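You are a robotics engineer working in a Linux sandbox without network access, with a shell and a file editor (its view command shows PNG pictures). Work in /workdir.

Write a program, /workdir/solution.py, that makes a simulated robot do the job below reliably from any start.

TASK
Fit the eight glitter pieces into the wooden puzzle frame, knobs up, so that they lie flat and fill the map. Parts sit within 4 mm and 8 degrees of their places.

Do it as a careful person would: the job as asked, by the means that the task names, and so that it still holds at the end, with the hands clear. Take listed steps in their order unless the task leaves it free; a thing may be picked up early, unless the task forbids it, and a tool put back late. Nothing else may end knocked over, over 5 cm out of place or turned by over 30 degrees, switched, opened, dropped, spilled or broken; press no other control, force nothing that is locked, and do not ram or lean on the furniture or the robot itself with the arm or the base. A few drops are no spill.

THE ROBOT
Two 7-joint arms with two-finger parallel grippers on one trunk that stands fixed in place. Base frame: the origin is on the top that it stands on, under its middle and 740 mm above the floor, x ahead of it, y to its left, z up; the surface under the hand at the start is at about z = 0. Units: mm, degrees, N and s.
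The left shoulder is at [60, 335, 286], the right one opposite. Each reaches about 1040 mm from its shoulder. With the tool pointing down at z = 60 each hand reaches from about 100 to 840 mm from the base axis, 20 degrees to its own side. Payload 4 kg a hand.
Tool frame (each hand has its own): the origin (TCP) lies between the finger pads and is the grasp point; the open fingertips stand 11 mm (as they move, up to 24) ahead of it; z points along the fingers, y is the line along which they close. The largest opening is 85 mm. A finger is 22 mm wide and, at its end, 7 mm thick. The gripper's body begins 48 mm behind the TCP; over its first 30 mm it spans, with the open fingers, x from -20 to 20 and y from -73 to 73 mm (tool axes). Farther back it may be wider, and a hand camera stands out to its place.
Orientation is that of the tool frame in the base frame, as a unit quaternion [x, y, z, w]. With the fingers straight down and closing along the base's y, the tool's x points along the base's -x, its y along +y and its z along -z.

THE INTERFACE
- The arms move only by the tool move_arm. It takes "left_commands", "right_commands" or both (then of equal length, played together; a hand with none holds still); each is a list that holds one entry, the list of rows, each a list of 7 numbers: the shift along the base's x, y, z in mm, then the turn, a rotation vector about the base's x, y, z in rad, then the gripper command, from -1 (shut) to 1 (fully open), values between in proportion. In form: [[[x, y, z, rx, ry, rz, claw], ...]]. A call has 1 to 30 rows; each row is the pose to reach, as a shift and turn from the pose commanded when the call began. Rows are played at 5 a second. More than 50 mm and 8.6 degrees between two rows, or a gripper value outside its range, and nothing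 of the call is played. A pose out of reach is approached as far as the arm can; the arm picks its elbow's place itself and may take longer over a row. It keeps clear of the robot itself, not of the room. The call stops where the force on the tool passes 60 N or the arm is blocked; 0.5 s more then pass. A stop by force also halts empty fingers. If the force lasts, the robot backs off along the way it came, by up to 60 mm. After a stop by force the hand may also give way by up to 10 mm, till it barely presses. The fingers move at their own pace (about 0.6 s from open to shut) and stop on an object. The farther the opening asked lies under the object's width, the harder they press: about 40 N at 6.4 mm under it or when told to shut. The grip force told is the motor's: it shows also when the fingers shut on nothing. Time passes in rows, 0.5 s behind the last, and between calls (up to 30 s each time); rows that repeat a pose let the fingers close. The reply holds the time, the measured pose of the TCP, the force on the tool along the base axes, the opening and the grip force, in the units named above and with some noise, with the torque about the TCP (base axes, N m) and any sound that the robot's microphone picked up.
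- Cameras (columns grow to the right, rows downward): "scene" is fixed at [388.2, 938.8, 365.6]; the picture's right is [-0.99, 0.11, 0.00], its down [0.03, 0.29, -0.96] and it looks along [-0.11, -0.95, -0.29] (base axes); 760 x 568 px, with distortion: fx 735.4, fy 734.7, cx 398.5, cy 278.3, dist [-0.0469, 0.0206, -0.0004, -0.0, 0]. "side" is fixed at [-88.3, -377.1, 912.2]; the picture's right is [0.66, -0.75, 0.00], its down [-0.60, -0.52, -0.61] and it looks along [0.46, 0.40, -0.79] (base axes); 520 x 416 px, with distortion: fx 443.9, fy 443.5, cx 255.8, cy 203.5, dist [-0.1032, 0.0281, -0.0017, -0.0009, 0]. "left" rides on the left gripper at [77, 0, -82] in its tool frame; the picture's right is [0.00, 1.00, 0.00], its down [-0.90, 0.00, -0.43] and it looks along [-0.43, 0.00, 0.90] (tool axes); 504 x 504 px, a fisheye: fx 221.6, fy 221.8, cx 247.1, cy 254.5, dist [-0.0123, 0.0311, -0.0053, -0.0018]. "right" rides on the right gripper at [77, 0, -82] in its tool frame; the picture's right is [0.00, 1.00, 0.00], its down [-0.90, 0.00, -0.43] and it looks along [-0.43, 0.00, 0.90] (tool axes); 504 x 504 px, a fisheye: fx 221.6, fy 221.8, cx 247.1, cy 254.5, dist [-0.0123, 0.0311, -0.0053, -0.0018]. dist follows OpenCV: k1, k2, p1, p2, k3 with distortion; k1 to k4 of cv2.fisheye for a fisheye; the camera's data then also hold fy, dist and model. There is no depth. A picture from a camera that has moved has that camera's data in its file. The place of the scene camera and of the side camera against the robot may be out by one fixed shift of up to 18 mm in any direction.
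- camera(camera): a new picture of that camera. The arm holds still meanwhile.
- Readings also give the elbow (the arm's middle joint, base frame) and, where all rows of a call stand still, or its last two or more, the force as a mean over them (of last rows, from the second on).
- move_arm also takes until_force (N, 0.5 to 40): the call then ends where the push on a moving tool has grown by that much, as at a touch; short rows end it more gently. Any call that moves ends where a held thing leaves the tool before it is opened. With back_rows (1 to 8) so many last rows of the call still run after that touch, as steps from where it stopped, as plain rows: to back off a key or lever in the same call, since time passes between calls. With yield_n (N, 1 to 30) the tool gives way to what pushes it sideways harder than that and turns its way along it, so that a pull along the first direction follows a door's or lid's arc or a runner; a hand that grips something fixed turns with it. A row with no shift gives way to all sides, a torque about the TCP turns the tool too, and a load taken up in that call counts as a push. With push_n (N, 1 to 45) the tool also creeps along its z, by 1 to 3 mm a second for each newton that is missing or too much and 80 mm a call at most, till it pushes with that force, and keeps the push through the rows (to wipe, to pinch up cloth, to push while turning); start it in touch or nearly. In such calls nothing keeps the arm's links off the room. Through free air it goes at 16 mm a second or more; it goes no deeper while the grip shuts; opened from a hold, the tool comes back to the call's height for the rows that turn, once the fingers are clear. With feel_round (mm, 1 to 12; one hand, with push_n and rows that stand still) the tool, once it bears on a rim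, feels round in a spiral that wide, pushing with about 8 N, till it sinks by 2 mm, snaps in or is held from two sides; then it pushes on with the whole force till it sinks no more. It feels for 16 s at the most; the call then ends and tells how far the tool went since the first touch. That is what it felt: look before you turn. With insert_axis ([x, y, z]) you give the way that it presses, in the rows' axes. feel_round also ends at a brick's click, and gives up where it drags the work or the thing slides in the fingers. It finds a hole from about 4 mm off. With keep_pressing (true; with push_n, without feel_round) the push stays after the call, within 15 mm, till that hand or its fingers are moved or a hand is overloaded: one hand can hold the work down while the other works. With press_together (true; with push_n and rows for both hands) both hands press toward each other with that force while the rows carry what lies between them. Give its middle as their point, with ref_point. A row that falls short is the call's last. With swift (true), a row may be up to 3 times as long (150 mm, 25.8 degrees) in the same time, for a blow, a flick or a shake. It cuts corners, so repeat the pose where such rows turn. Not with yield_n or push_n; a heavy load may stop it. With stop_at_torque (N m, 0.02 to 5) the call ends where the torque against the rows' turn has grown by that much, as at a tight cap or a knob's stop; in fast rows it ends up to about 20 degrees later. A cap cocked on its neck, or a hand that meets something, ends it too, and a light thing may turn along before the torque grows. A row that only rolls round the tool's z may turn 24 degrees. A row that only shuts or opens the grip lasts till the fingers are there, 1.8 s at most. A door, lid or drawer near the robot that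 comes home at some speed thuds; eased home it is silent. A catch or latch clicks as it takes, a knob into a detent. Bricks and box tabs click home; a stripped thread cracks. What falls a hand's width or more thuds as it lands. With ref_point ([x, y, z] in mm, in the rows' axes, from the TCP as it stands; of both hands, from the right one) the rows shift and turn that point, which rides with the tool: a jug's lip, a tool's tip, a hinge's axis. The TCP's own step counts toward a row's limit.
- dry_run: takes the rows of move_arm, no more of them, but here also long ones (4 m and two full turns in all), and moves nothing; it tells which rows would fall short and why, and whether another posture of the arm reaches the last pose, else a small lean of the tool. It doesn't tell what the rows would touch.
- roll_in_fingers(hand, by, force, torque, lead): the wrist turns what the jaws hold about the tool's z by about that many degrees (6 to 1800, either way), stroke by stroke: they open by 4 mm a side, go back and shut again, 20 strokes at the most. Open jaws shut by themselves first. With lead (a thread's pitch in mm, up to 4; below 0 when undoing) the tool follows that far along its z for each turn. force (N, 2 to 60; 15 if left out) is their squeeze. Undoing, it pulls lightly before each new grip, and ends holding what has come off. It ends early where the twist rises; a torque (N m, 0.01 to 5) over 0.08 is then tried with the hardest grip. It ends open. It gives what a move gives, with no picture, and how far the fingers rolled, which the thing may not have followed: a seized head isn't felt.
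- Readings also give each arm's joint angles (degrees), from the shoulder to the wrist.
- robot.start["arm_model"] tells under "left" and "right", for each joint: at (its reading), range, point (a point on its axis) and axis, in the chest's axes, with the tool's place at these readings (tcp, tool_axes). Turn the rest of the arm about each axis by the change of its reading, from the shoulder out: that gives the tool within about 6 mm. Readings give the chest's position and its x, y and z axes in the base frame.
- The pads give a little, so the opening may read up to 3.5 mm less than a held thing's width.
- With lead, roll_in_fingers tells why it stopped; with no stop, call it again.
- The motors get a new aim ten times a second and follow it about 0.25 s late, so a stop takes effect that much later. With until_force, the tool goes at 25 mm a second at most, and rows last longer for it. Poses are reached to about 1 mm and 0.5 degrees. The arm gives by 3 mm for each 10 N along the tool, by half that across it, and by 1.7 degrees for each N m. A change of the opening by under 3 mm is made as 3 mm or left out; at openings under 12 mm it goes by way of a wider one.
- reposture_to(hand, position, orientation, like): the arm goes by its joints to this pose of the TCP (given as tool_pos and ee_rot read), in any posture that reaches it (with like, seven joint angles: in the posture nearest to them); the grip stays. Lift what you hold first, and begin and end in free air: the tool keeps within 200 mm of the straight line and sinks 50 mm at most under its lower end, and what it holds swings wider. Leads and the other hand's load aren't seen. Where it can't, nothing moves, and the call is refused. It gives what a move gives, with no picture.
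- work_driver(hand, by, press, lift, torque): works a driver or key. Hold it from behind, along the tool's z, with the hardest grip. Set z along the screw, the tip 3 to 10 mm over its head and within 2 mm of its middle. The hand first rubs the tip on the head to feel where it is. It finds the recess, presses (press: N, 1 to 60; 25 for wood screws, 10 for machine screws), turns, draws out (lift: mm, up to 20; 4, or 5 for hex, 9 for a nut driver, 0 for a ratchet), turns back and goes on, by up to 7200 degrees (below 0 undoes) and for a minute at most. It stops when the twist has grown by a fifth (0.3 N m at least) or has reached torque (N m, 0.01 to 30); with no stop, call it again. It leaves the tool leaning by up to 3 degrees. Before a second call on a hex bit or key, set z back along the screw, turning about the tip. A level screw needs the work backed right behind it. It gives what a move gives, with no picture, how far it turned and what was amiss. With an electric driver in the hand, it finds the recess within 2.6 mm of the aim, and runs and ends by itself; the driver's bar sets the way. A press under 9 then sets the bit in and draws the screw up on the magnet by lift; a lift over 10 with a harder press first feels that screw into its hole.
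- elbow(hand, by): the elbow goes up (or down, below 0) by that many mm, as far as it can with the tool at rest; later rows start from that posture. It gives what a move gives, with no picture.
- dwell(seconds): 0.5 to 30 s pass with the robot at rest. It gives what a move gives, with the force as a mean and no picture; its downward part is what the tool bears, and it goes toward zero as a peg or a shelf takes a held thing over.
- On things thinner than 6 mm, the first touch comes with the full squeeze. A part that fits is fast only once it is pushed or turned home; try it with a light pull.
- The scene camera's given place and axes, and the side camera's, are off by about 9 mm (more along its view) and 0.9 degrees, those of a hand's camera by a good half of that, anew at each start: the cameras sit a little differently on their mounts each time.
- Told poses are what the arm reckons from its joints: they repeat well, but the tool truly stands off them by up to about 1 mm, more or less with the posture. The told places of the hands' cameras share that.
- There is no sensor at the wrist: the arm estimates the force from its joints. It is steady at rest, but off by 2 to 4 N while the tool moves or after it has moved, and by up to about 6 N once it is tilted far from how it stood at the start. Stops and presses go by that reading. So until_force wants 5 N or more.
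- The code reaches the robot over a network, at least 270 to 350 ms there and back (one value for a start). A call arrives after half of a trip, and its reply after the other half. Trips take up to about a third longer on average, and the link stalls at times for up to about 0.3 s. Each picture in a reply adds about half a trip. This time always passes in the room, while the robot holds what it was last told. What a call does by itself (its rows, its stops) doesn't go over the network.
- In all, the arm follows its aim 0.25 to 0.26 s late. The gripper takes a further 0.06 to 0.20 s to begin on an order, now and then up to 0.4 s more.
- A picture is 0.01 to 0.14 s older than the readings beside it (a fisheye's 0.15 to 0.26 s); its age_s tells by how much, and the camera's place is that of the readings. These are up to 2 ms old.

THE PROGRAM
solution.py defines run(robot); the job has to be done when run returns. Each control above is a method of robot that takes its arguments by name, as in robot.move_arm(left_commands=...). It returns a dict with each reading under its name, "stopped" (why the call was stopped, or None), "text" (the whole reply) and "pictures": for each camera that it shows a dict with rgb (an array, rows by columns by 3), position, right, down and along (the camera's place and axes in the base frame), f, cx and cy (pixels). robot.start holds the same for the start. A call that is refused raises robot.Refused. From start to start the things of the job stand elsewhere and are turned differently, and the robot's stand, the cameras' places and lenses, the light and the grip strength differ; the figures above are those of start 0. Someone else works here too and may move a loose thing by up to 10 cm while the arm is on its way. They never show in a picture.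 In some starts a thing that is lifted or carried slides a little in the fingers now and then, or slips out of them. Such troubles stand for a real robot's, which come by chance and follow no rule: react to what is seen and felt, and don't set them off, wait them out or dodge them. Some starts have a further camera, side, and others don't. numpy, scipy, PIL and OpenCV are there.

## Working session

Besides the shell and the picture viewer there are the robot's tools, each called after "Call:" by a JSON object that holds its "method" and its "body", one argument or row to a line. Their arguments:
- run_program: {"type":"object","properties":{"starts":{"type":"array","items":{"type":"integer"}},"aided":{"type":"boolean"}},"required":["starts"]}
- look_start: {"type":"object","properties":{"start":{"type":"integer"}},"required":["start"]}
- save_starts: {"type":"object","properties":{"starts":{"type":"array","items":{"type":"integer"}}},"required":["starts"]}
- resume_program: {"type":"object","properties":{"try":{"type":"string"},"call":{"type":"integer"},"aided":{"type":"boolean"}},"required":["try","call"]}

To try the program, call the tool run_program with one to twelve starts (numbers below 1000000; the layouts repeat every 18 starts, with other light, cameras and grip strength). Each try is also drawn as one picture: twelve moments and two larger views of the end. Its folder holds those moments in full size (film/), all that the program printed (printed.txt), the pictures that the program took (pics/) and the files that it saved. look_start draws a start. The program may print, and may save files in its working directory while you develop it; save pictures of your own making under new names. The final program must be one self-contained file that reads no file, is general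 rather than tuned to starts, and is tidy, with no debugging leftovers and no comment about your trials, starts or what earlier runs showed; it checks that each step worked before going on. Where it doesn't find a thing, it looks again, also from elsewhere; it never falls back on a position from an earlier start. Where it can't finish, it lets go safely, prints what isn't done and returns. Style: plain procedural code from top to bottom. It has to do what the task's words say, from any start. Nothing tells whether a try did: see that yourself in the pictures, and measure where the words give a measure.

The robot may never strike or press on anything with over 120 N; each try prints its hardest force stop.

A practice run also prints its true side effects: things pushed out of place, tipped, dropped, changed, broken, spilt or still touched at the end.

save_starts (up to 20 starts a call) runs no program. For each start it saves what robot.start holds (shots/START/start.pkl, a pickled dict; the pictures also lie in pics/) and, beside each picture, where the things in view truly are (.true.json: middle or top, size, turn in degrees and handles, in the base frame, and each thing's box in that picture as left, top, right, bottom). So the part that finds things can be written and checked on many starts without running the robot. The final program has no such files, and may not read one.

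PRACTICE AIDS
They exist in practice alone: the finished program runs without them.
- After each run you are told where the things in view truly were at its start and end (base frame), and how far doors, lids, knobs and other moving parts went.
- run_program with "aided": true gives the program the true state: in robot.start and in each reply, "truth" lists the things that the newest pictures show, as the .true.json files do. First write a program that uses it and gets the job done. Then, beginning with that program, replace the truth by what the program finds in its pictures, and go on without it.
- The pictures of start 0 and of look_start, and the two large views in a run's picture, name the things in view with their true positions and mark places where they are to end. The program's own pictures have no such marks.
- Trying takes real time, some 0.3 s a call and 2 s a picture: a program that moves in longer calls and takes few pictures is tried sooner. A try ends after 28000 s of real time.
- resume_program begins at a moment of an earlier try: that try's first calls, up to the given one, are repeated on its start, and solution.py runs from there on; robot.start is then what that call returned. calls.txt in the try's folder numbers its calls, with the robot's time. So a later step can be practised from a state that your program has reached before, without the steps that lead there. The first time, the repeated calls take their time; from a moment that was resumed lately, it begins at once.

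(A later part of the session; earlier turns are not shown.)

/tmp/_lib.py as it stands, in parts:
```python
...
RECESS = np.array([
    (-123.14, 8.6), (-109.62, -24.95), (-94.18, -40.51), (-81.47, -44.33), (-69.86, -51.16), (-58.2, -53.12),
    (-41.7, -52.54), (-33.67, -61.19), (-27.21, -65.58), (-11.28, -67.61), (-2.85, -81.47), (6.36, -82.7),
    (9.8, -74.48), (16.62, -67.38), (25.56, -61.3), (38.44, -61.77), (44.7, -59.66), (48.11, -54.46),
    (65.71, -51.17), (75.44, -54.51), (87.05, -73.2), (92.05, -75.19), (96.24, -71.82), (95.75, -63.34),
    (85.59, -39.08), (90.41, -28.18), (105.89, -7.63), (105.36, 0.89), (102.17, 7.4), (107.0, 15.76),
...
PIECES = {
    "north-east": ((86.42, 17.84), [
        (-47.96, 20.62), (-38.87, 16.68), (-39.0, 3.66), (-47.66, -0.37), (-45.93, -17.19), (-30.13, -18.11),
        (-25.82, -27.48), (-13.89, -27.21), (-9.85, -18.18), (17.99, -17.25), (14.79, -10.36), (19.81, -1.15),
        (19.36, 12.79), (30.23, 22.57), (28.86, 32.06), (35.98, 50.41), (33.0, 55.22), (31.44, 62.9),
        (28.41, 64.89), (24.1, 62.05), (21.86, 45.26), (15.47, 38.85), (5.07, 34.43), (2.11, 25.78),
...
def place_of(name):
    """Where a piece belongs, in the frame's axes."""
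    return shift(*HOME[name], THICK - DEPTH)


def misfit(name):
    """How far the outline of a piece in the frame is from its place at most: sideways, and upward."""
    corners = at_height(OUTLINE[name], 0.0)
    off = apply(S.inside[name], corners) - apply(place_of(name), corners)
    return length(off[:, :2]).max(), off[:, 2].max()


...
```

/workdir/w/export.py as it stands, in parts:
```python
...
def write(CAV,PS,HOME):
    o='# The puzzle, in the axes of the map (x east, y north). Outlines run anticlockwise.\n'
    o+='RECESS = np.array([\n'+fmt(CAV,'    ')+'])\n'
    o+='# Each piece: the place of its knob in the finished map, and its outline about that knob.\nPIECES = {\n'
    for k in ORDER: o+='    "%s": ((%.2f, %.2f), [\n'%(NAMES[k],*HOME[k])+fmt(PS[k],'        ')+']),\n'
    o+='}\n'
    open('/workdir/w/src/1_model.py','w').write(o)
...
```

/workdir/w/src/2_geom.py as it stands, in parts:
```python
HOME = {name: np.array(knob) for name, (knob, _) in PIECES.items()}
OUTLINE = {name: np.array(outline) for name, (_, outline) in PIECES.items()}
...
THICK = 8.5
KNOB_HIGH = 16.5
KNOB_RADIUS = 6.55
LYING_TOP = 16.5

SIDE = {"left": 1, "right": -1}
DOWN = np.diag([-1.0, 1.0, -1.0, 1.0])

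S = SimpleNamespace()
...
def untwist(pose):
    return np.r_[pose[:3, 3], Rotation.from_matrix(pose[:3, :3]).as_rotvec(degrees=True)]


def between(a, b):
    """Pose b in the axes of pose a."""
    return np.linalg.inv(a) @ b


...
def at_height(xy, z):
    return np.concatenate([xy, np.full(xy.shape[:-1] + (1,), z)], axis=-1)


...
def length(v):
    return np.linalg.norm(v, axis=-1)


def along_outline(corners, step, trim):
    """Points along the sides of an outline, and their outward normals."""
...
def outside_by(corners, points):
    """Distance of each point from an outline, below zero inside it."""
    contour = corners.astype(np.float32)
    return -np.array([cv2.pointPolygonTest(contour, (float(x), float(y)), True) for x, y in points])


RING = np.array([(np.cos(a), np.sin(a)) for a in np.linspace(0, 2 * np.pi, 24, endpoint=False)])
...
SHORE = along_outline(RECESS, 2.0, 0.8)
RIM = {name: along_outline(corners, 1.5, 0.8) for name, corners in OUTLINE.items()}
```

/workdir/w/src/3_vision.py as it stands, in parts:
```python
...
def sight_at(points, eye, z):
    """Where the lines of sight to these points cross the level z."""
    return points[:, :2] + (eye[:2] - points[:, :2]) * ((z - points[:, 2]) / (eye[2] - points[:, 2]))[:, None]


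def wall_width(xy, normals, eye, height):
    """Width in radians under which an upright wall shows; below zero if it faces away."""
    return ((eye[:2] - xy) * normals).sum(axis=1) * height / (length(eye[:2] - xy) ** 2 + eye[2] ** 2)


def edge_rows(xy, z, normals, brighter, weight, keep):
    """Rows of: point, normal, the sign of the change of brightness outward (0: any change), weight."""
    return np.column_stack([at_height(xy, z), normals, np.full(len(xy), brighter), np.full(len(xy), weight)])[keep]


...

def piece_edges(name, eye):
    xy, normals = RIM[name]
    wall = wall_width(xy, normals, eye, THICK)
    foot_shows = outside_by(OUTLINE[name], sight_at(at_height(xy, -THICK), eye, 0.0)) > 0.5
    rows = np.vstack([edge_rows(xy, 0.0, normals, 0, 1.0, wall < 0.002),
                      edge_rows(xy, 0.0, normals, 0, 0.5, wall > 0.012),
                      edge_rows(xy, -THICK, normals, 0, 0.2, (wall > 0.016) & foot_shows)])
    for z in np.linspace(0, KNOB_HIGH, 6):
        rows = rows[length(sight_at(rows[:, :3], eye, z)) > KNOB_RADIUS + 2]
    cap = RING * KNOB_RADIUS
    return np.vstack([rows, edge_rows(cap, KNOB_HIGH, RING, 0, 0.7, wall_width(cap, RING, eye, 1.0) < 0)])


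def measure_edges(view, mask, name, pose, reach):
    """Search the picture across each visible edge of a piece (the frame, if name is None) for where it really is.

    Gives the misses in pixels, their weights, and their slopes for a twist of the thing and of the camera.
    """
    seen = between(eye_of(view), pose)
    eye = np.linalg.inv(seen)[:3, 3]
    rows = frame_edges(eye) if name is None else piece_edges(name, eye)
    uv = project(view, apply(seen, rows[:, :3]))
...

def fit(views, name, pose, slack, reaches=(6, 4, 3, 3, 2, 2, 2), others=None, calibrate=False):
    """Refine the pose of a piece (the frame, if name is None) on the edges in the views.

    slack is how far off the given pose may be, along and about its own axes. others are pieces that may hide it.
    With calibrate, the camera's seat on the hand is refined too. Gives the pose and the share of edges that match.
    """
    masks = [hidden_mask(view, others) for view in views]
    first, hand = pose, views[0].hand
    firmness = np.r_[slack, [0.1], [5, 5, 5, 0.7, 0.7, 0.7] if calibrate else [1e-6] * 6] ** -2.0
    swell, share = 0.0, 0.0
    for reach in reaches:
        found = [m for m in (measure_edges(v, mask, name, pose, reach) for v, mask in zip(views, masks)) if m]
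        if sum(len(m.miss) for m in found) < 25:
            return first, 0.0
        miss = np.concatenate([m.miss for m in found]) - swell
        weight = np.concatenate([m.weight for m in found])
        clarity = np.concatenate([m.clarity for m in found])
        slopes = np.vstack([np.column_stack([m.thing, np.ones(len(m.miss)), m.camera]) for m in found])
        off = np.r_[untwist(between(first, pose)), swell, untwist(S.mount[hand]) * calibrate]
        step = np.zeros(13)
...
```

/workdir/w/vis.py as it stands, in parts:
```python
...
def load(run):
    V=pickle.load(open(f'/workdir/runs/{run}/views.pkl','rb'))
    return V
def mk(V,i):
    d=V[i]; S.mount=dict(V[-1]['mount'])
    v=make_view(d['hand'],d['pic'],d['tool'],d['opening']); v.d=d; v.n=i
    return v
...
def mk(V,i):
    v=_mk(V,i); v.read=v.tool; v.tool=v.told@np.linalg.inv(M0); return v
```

View /tmp/a.png

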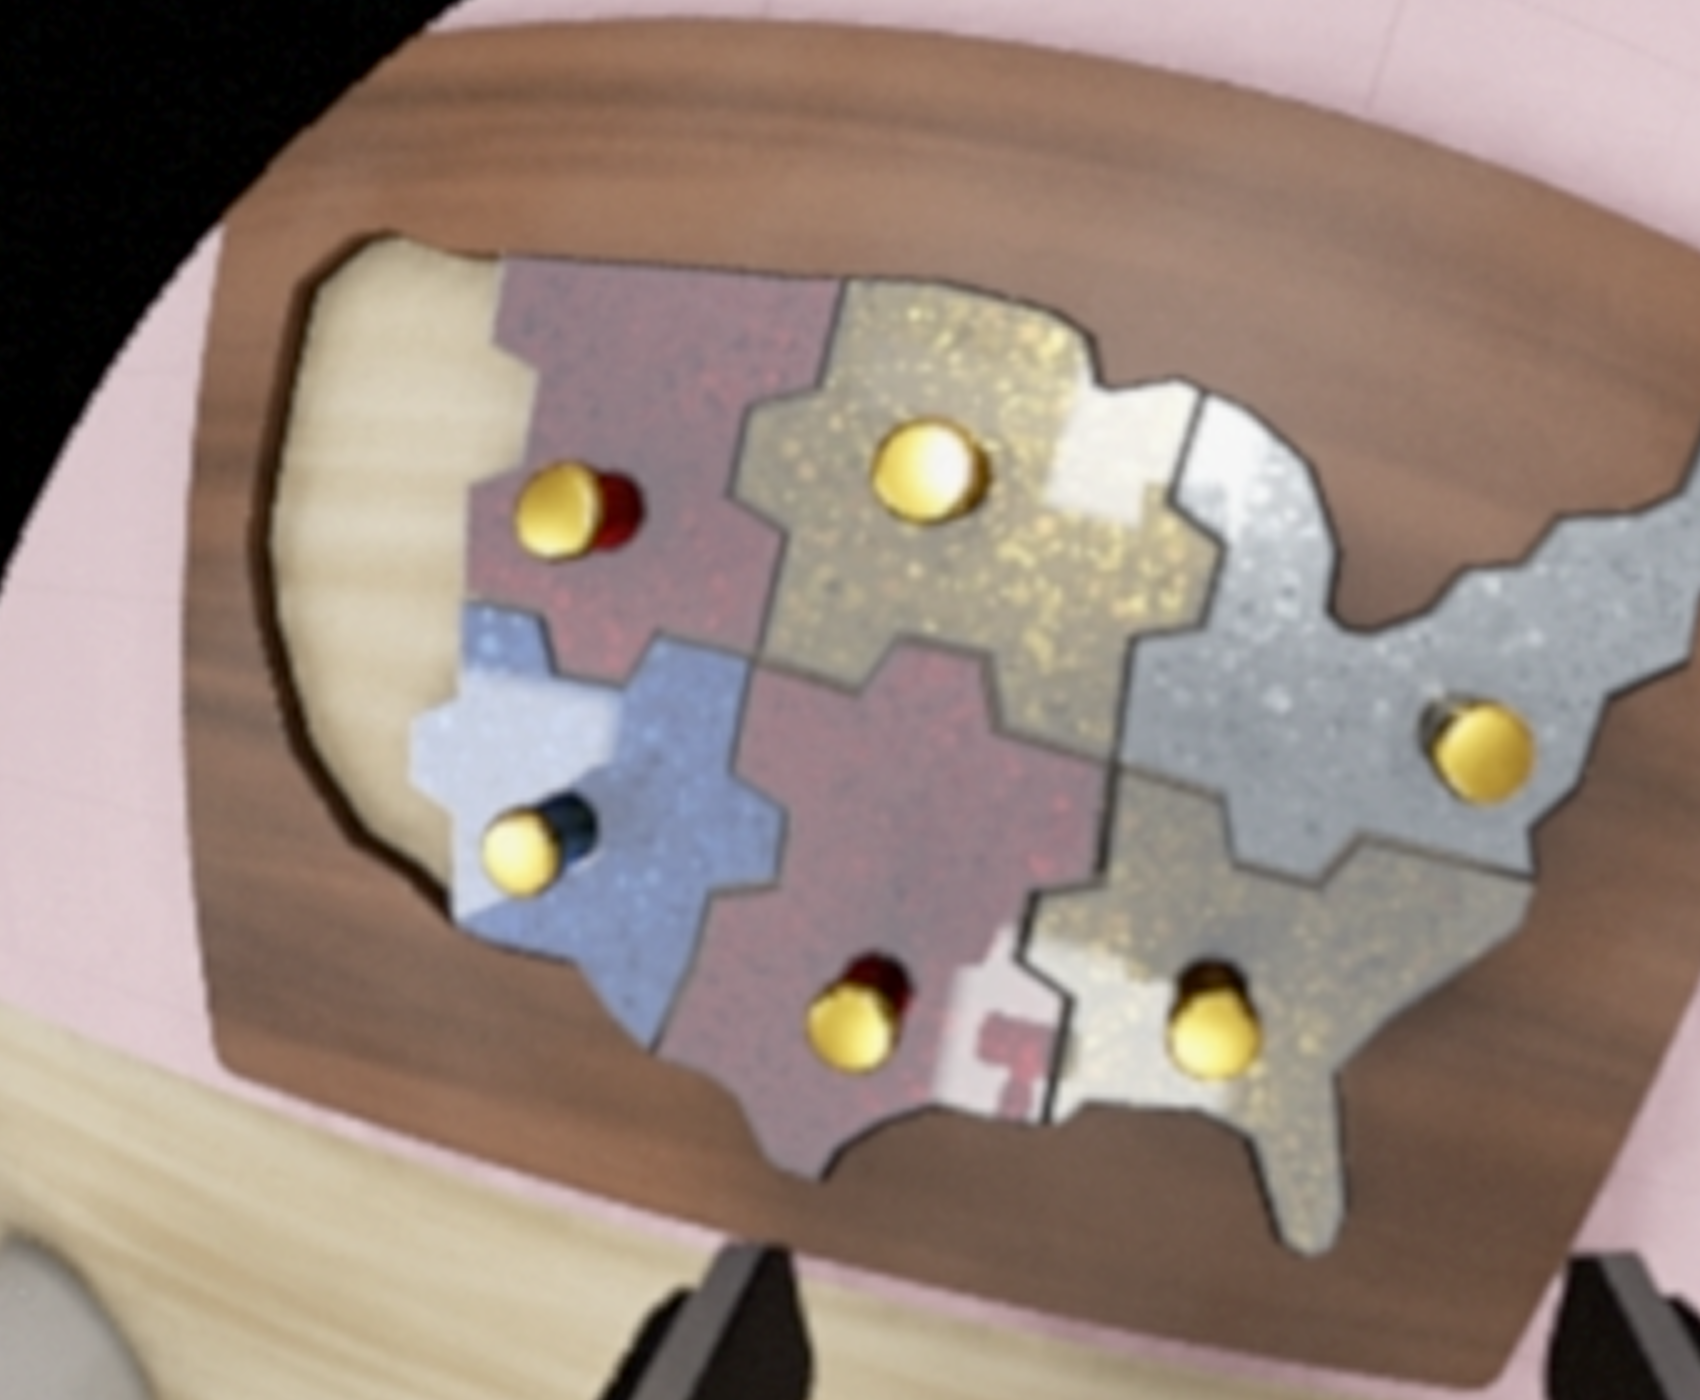

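```bash
cd /workdir/w; python3 - <<'E'
import re
p='src/2_geom.py'; s=open(p).read()
s=s.replace('''RIM = {name: along_outline(corners, 1.5, 0.8) for name, corners in OUTLINE.items()}
''','''RIM = {name: along_outline(corners, 1.5, 0.8) for name, corners in OUTLINE.items()}


def neighbours_of(name):
    """For each point of a piece's rim, the piece that it meets in the finished map, or else the frame."""
    beyond = RIM[name][0] + 2 * RIM[name][1] + HOME[name]
    depths = {other: outside_by(OUTLINE[other] + HOME[other], beyond) for other in PIECES if other != name}
    depths["frame"] = -outside_by(RECESS, beyond)
    return np.array(list(depths))[np.argmin(list(depths.values()), axis=0)]


MEETS = {name: neighbours_of(name) for name in PIECES}
''')
s=s.replace('''SIDE = {"left": 1, "right": -1}
''','''SIDE = {"left": 1, "right": -1}
''')
open(p,'w').write(s)
p='src/3_vision.py'; s=open(p).read()
old=s[s.index('def piece_edges'):s.index('def measure_edges')]
new='''def piece_edges(name, eye, among):
    """among names what the piece lies against; there its edge shows as the near side of a dark seam."""
    xy, normals = RIM[name]
    wall = wall_width(xy, normals, eye, THICK)
    foot_shows = outside_by(OUTLINE[name], sight_at(at_height(xy, -THICK), eye, 0.0)) > 0.5
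    free, at_frame = ~np.isin(MEETS[name], list(among)), MEETS[name] == "frame"
    rows = np.vstack([edge_rows(xy, 0.0, normals, 0, 1.0, free & (wall < 0.002)),
                      edge_rows(xy, 0.0, normals, 0, 0.5, free & (wall > 0.012)),
                      edge_rows(xy, -THICK, normals, 0, 0.2, free & (wall > 0.016) & foot_shows),
                      edge_rows(xy, 0.0, normals, -1, 0.5, ~free & at_frame),
                      edge_rows(xy - SEAM_BLUR * normals, 0.0, normals, -1, 0.4, ~free & ~at_frame)])
    for z in np.linspace(0, KNOB_HIGH, 6):
        rows = rows[length(sight_at(rows[:, :3], eye, z)) > KNOB_RADIUS + 2]
    cap = RING * KNOB_RADIUS
    return np.vstack([rows, edge_rows(cap, KNOB_HIGH, RING, 0, 0.7, wall_width(cap, RING, eye, 1.0) < 0)])


'''
s=s.replace(old,new)
s=s.replace('def measure_edges(view, mask, name, pose, reach):','def measure_edges(view, mask, name, pose, reach, among=()):')
s=s.replace('piece_edges(name, eye)\n    uv','piece_edges(name, eye, among)\n    uv')
s=s.replace('others=None, calibrate=False):','others=None, among=(), calibrate=False):')
s=s.replace('measure_edges(v, mask, name, pose, reach) for','measure_edges(v, mask, name, pose, reach, among) for')
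open(p,'w').write(s)
p='src/2_geom.py'; s=open(p).read()
s=s.replace('LYING_TOP = 16.5\n','LYING_TOP = 16.5\nSEAM_BLUR = 0.4\n'); open(p,'w').write(s)
E
cat > t14.py <<'E'
from vis import *
V=load(sys.argv[1])
pairs=[i for i,d in enumerate(V) if 'inspect' in d['by'] and 'inspect' in V[i-1]['by']]
R={n:[] for n in PIECES}
for i in pairs:
    vs=[mk(V,i-1),mk(V,i)]; ins=list(V[i]['inside']); F=V[min(i+1,len(V)-1)]['frame']
    F,s=fit(vs,None,F,[2,2,1.5,.7,.7,1],(4,3,2,2),{n:F@place_of(n) for n in ins})
    for n in ins:
        am=['frame']+ins
        p,s=fit(vs,n,F@place_of(n),[1.5,1.5,2,3,3,2],(4,3,2,2,2),among=am)
        q,s3=fit(vs,n,F@place_of(n),[1.5,1.5,.01,.01,.01,2],(4,3,2,2,2),among=am)
        S.inside={n:between(F,p)}
        R[n].append((i,V[i]['hand'][0],untwist(between(F@place_of(n),p)),s,misfit(n)[1],untwist(between(F@place_of(n),q))[[0,1,5]],s3))
for n in R:
    print(n)
    for r in R[n]: print('  %3d %s'%r[:2],r[2],'%.2f up %.1f'%r[3:5],r[5],'%.2f'%r[6])
E
python3 t14.py 007_start11
```

```text
north-east
   19 r [ 1.33 -0.11 -2.2  -0.32 -0.57  0.11] 0.98 up -1.9 [0.32 0.04 0.01] 0.77
   27 r [ 0.28  0.4  -0.24 -0.57 -0.45 -0.1 ] 0.99 up 0.1 [ 0.14  0.43 -0.04] 0.99
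   35 l [-0.1   0.05 -0.06 -0.66 -0.86  0.28] 0.93 up 0.4 [-0.14  0.01  0.26] 0.91
   45 l [-0.04  0.11  0.47 -0.03 -0.06  0.33] 1.00 up 0.5 [0.12 0.06 0.31] 1.00
   53 l [-0.09  0.11 -0.09 -0.37 -0.46  0.16] 0.99 up 0.2 [-0.13  0.08  0.18] 0.97
   61 r [ 0.62  0.33 -0.24 -0.38 -0.23  0.11] 1.00 up -0.1 [0.52 0.37 0.19] 1.00
   77 r [ 1.05  0.54 -0.67  0.09 -0.04 -0.11] 1.00 up -0.6 [ 0.77  0.38 -0.09] 1.00
   85 r [ 0.07  0.62 -0.24  0.37 -0.14 -0.32] 0.95 up 0.3 [-0.04  0.55 -0.42] 0.94
  101 r [ 0.19  0.59 -0.85 -0.07 -0.16 -0.07] 1.00 up -0.8 [-0.15  0.67 -0.06] 1.00
  109 r [-0.32  0.42 -0.16 -0.03 -0.18 -0.18] 1.00 up -0.1 [-0.41  0.45 -0.21] 1.00
  117 r [-0.39  0.49  0.18 -0.15 -0.14 -0.13] 1.00 up 0.3 [-0.33  0.46 -0.12] 1.00
  133 r [ 1.03  0.06 -1.48 -0.15 -0.19 -0.36] 0.99 up -1.4 [ 0.74  0.09 -0.27] 0.76
  143 r [-0.38  0.56  0.13 -0.08 -0.24 -0.02] 0.99 up 0.2 [-0.36  0.54 -0.05] 1.00
  185 r [ 0.22  0.48 -0.36 -0.36 -0.33 -0.03] 1.00 up -0.1 [ 0.01  0.53 -0.01] 0.99
  197 r [ 0.58  0.37 -0.65 -0.2  -0.34 -0.09] 0.98 up -0.5 [ 0.29  0.43 -0.1 ] 0.97
  215 l [-0.14  0.61 -0.81  0.4   0.3  -0.03] 0.99 up -0.3 [-0.37  0.43 -0.08] 0.98
  223 l [-0.06  0.7  -1.46 -0.78 -0.51 -0.1 ] 0.99 up -1.1 [-0.2   0.74 -0.02] 0.75
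south-east
   27 r [-0.48 -0.5   0.05  0.49  0.28  0.31] 0.95 up 0.4 [-0.48 -0.51  0.26] 0.94
   35 l [-0.69 -0.39 -0.32  0.45  1.12 -0.22] 0.91 up 0.3 [-0.76 -0.3  -0.08] 0.90
   45 l [-0.18 -0.22  0.45  0.68  0.04  0.05] 0.98 up 0.8 [-0.04 -0.36 -0.11] 0.95
   53 l [-0.35 -0.15 -0.29  0.6   0.48 -0.19] 0.97 up 0.2 [-0.39 -0.09 -0.15] 0.95
   61 r [ 0.35 -0.26 -0.11  0.43  0.31 -0.13] 0.98 up 0.2 [ 0.31 -0.23 -0.12] 0.98
   77 r [ 0.42  0.04  0.06  0.03 -0.31 -0.68] 0.92 up 0.3 [ 0.46  0.04 -0.65] 0.91
   85 r [-0.46  0.99 -0.62  0.55  0.24 -0.38] 0.77 up -0.2 [-0.7   1.05 -0.48] 0.75
  101 r [ 0.5   0.43 -0.59  0.14 -0.07  0.27] 0.96 up -0.5 [0.32 0.65 0.23] 0.95
  109 r [-0.04  0.47  0.19  0.63 -0.28  0.25] 0.99 up 0.7 [0.05 0.38 0.1 ] 0.99
  117 r [ 0.16  0.46  0.54  0.52 -0.1   0.35] 0.96 up 0.9 [0.37 0.24 0.27] 0.96
  133 r [ 1.71 -0.75 -1.2   0.13 -0.23 -0.07] 0.96 up -1.0 [ 1.43 -0.31 -0.17] 0.93
  143 r [ 0.    0.53  0.43  0.68 -0.21 -0.04] 0.97 up 0.9 [ 0.15  0.33 -0.17] 0.98
  185 r [ 0.61 -0.06 -0.16  0.46 -0.4  -0.11] 0.99 up 0.4 [ 0.59 -0.05 -0.22] 0.99
  197 r [ 0.94 -0.37 -0.44  0.52 -0.4   0.11] 0.99 up 0.1 [ 0.83 -0.25 -0.06] 0.98
  215 l [ 0.41 -0.03 -0.74  0.47 -0.07  0.01] 0.96 up -0.4 [ 0.24 -0.04 -0.06] 0.95
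  223 l [ 0.45 -0.04 -1.13 -0.26 -0.43  0.08] 0.99 up -0.7 [ 0.24  0.33 -0.  ] 0.95
lakes
   35 l [-0.06  0.61 -0.23 -0.   -0.28 -0.34] 0.81 up -0.0 [-0.02  0.59 -0.34] 0.81
   45 l [-0.2   0.14  0.3  -0.19  0.87 -0.25] 0.91 up 0.8 [-0.22  0.12 -0.2 ] 0.89
   53 l [-0.08 -0.19 -0.07 -0.57 -0.37 -0.38] 0.90 up 0.5 [-0.06 -0.19 -0.46] 0.91
   61 r [ 0.78 -0.03 -0.64 -0.37  0.55  0.03] 0.95 up -0.2 [ 0.72 -0.01  0.09] 0.93
   77 r [ 0.69  0.83 -0.81 -0.8   0.51 -0.12] 0.90 up -0.2 [0.61 0.37 0.05] 0.83
   85 r [-0.01  0.82 -0.31 -0.08  1.18 -0.06] 0.88 up 0.3 [-0.04  0.68 -0.14] 0.82
  101 r [-0.03  0.46 -1.01 -0.18  0.85  0.12] 0.92 up -0.5 [-0.2   0.48  0.26] 0.89
  109 r [-0.46  0.31 -0.51 -0.43  0.53 -0.31] 0.94 up -0.1 [-0.56  0.3  -0.25] 0.94
  117 r [-0.23  0.33 -0.21  0.16  0.66 -0.03] 0.92 up 0.2 [-0.28  0.35 -0.03] 0.92
  133 r [ 0.21  0.13 -1.26 -0.32  0.49  0.03] 0.91 up -0.9 [0.06 0.12 0.21] 0.86
  143 r [-0.55  0.31 -0.12 -0.25  0.51 -0.05] 0.94 up 0.2 [-0.57  0.32 -0.03] 0.95
  185 r [-0.16  0.34 -0.85 -0.32  0.36 -0.12] 0.95 up -0.5 [-0.29  0.32 -0.04] 0.91
  197 r [ 0.15  0.25 -0.96  0.25  0.54 -0.13] 0.94 up -0.6 [-0.02  0.3  -0.01] 0.85
  215 l [-0.41  0.41 -0.48 -0.11 -0.39  0.27] 0.98 up -0.2 [-0.39  0.24  0.34] 0.98
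  223 l [-0.6   0.43 -1.43 -0.48  0.06  0.34] 0.95 up -1.1 [-0.67  0.37  0.58] 0.87
gulf
   45 l [0.2  0.14 0.09 0.04 0.44 0.79] 0.95 up 0.4 [0.16 0.12 0.79] 0.96
   53 l [ 0.03 -0.16  0.19 -0.15  0.05  0.03] 0.95 up 0.3 [-0.01 -0.22  0.01] 0.94
   61 r [ 0.51 -0.29  0.2  -0.66  0.5  -0.13] 0.96 up 0.8 [ 0.52 -0.36 -0.09] 0.96
   77 r [ 0.89  0.83  0.26 -0.2   1.96 -0.44] 0.77 up 1.6 [ 0.88  0.84 -0.56] 0.73
   85 r [-0.06  1.1  -0.39 -0.08  1.11  0.06] 0.72 up 0.4 [-0.07  1.16  0.12] 0.73
  101 r [ 0.86  0.61 -0.15 -0.15  0.38  0.3 ] 0.91 up 0.2 [0.87 0.66 0.37] 0.91
  109 r [-0.28  0.13  0.22 -0.01  0.65  0.46] 0.98 up 0.6 [-0.27  0.06  0.54] 0.97
  117 r [ 0.47  0.01  0.54 -0.18  0.63 -0.01] 0.94 up 1.0 [ 0.51 -0.17  0.04] 0.93
  133 r [ 1.1  -0.38 -1.06  0.07  0.49  0.61] 0.95 up -0.8 [0.96 0.02 0.61] 0.90
  143 r [-0.22  0.53  0.29  0.31  0.57  0.16] 0.98 up 0.8 [-0.16  0.41  0.18] 0.97
  185 r [ 0.32  0.3  -0.16 -0.01  0.59  0.41] 0.96 up 0.2 [0.29 0.37 0.5 ] 0.97
  197 r [-0.16 -0.15 -0.28  0.06  0.59 -0.01] 0.96 up 0.1 [-0.21 -0.06  0.05] 0.95
  215 l [-0.15  0.03 -0.35  0.17  0.17  0.09] 0.80 up -0.1 [-0.16  0.05  0.15] 0.78
  223 l [-0.5   0.02 -0.55 -0.29  0.21  0.08] 0.87 up -0.3 [-0.52  0.21  0.13] 0.85
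northern plains
   61 r [ 1.53  0.48 -0.52 -0.34 -0.46 -0.07] 0.88 up -0.2 [ 1.64  0.49 -0.16] 0.89
   77 r [-0.6   1.48 -1.28  0.24 -1.18 -0.21] 0.82 up -0.5 [-0.44  0.98  0.16] 0.73
   85 r [-0.49  1.12 -0.85  0.05 -1.5  -0.17] 0.82 up -0.1 [-0.31  0.76  0.26] 0.78
  101 r [-0.36  0.66 -0.65 -0.59 -0.69 -0.25] 0.94 up -0.1 [-0.17  0.7  -0.35] 0.89
  109 r [-0.46  0.6  -0.28 -0.35 -0.97 -0.54] 0.91 up 0.3 [-0.39  0.57 -0.56] 0.90
  117 r [-0.28  0.66 -0.05 -0.65 -1.   -0.57] 0.89 up 0.6 [-0.27  0.64 -0.62] 0.89
  133 r [-0.09  0.4  -1.02  0.05 -0.61 -0.41] 0.90 up -0.7 [ 0.06  0.41 -0.29] 0.88
  143 r [-0.61  0.49 -0.09 -0.58 -1.03 -0.4 ] 0.89 up 0.6 [-0.53  0.5  -0.52] 0.90
  185 r [-0.24  0.62 -0.71 -0.71 -0.9  -0.45] 0.92 up -0.0 [-0.11  0.61 -0.45] 0.88
  197 r [-0.12  0.54 -0.7  -0.07 -0.8  -0.58] 0.91 up -0.3 [ 0.01  0.52 -0.64] 0.88
  215 l [-0.12  0.02 -0.51 -0.23 -0.43 -0.17] 0.85 up -0.2 [-0.01 -0.16 -0.04] 0.85
  223 l [-0.49  0.02 -0.97 -0.58 -0.58  0.08] 0.90 up -0.5 [-0.22 -0.04  0.19] 0.86
southern plains
   77 r [ 0.05  0.67 -0.41 -0.15 -1.22  0.48] 0.74 up 0.4 [0.14 0.76 0.46] 0.76
   85 r [-0.18  0.88 -0.73  0.47 -1.16  0.07] 0.87 up 0.1 [-0.04  0.84  0.18] 0.83
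  101 r [-0.11  0.62 -0.15 -0.13 -0.14  0.16] 0.93 up -0.0 [-0.07  0.65  0.13] 0.95
  109 r [-0.61  0.6   0.45 -0.44 -0.27 -0.34] 0.98 up 0.8 [-0.69  0.47 -0.47] 0.97
  117 r [-0.53  0.49  0.46 -0.73 -0.56 -0.56] 0.93 up 1.1 [-0.58  0.33 -0.76] 0.92
  133 r [-0.31 -0.22 -0.64 -0.92 -0.01 -0.15] 0.96 up -0.0 [-0.24  0.04 -0.29] 0.97
  143 r [-0.94  0.58  0.51 -0.35 -0.47 -0.27] 0.96 up 0.9 [-1.04  0.42 -0.39] 0.96
  185 r [-0.17  0.17 -0.1  -0.59 -0.26  0.27] 0.96 up 0.3 [-0.16  0.24  0.22] 0.96
  197 r [-0.71  0.3  -0.15 -0.73 -0.15 -0.32] 0.98 up 0.4 [-0.64  0.38 -0.34] 0.98
  215 l [-0.04 -0.46 -0.27 -0.54 -0.35  0.18] 0.95 up 0.2 [ 0.03 -0.45  0.04] 0.93
  223 l [-0.73 -0.19 -0.37 -0.48  0.58 -0.18] 0.89 up 0.1 [-0.6  -0.09 -0.16] 0.89
north-west
  215 l [ 0.17  0.65  0.13  0.2   0.09 -0.8 ] 0.99 up 0.2 [ 0.12  0.69 -0.79] 0.99
  223 l [-0.23  0.74 -0.5  -0.3   0.23 -0.99] 0.98 up -0.2 [ 0.01  0.73 -1.07] 0.98
south-west
  223 l [-1.27  0.53 -0.24 -0.03  0.43 -0.29] 0.98 up -0.1 [-1.18  0.59 -0.16] 0.97
```

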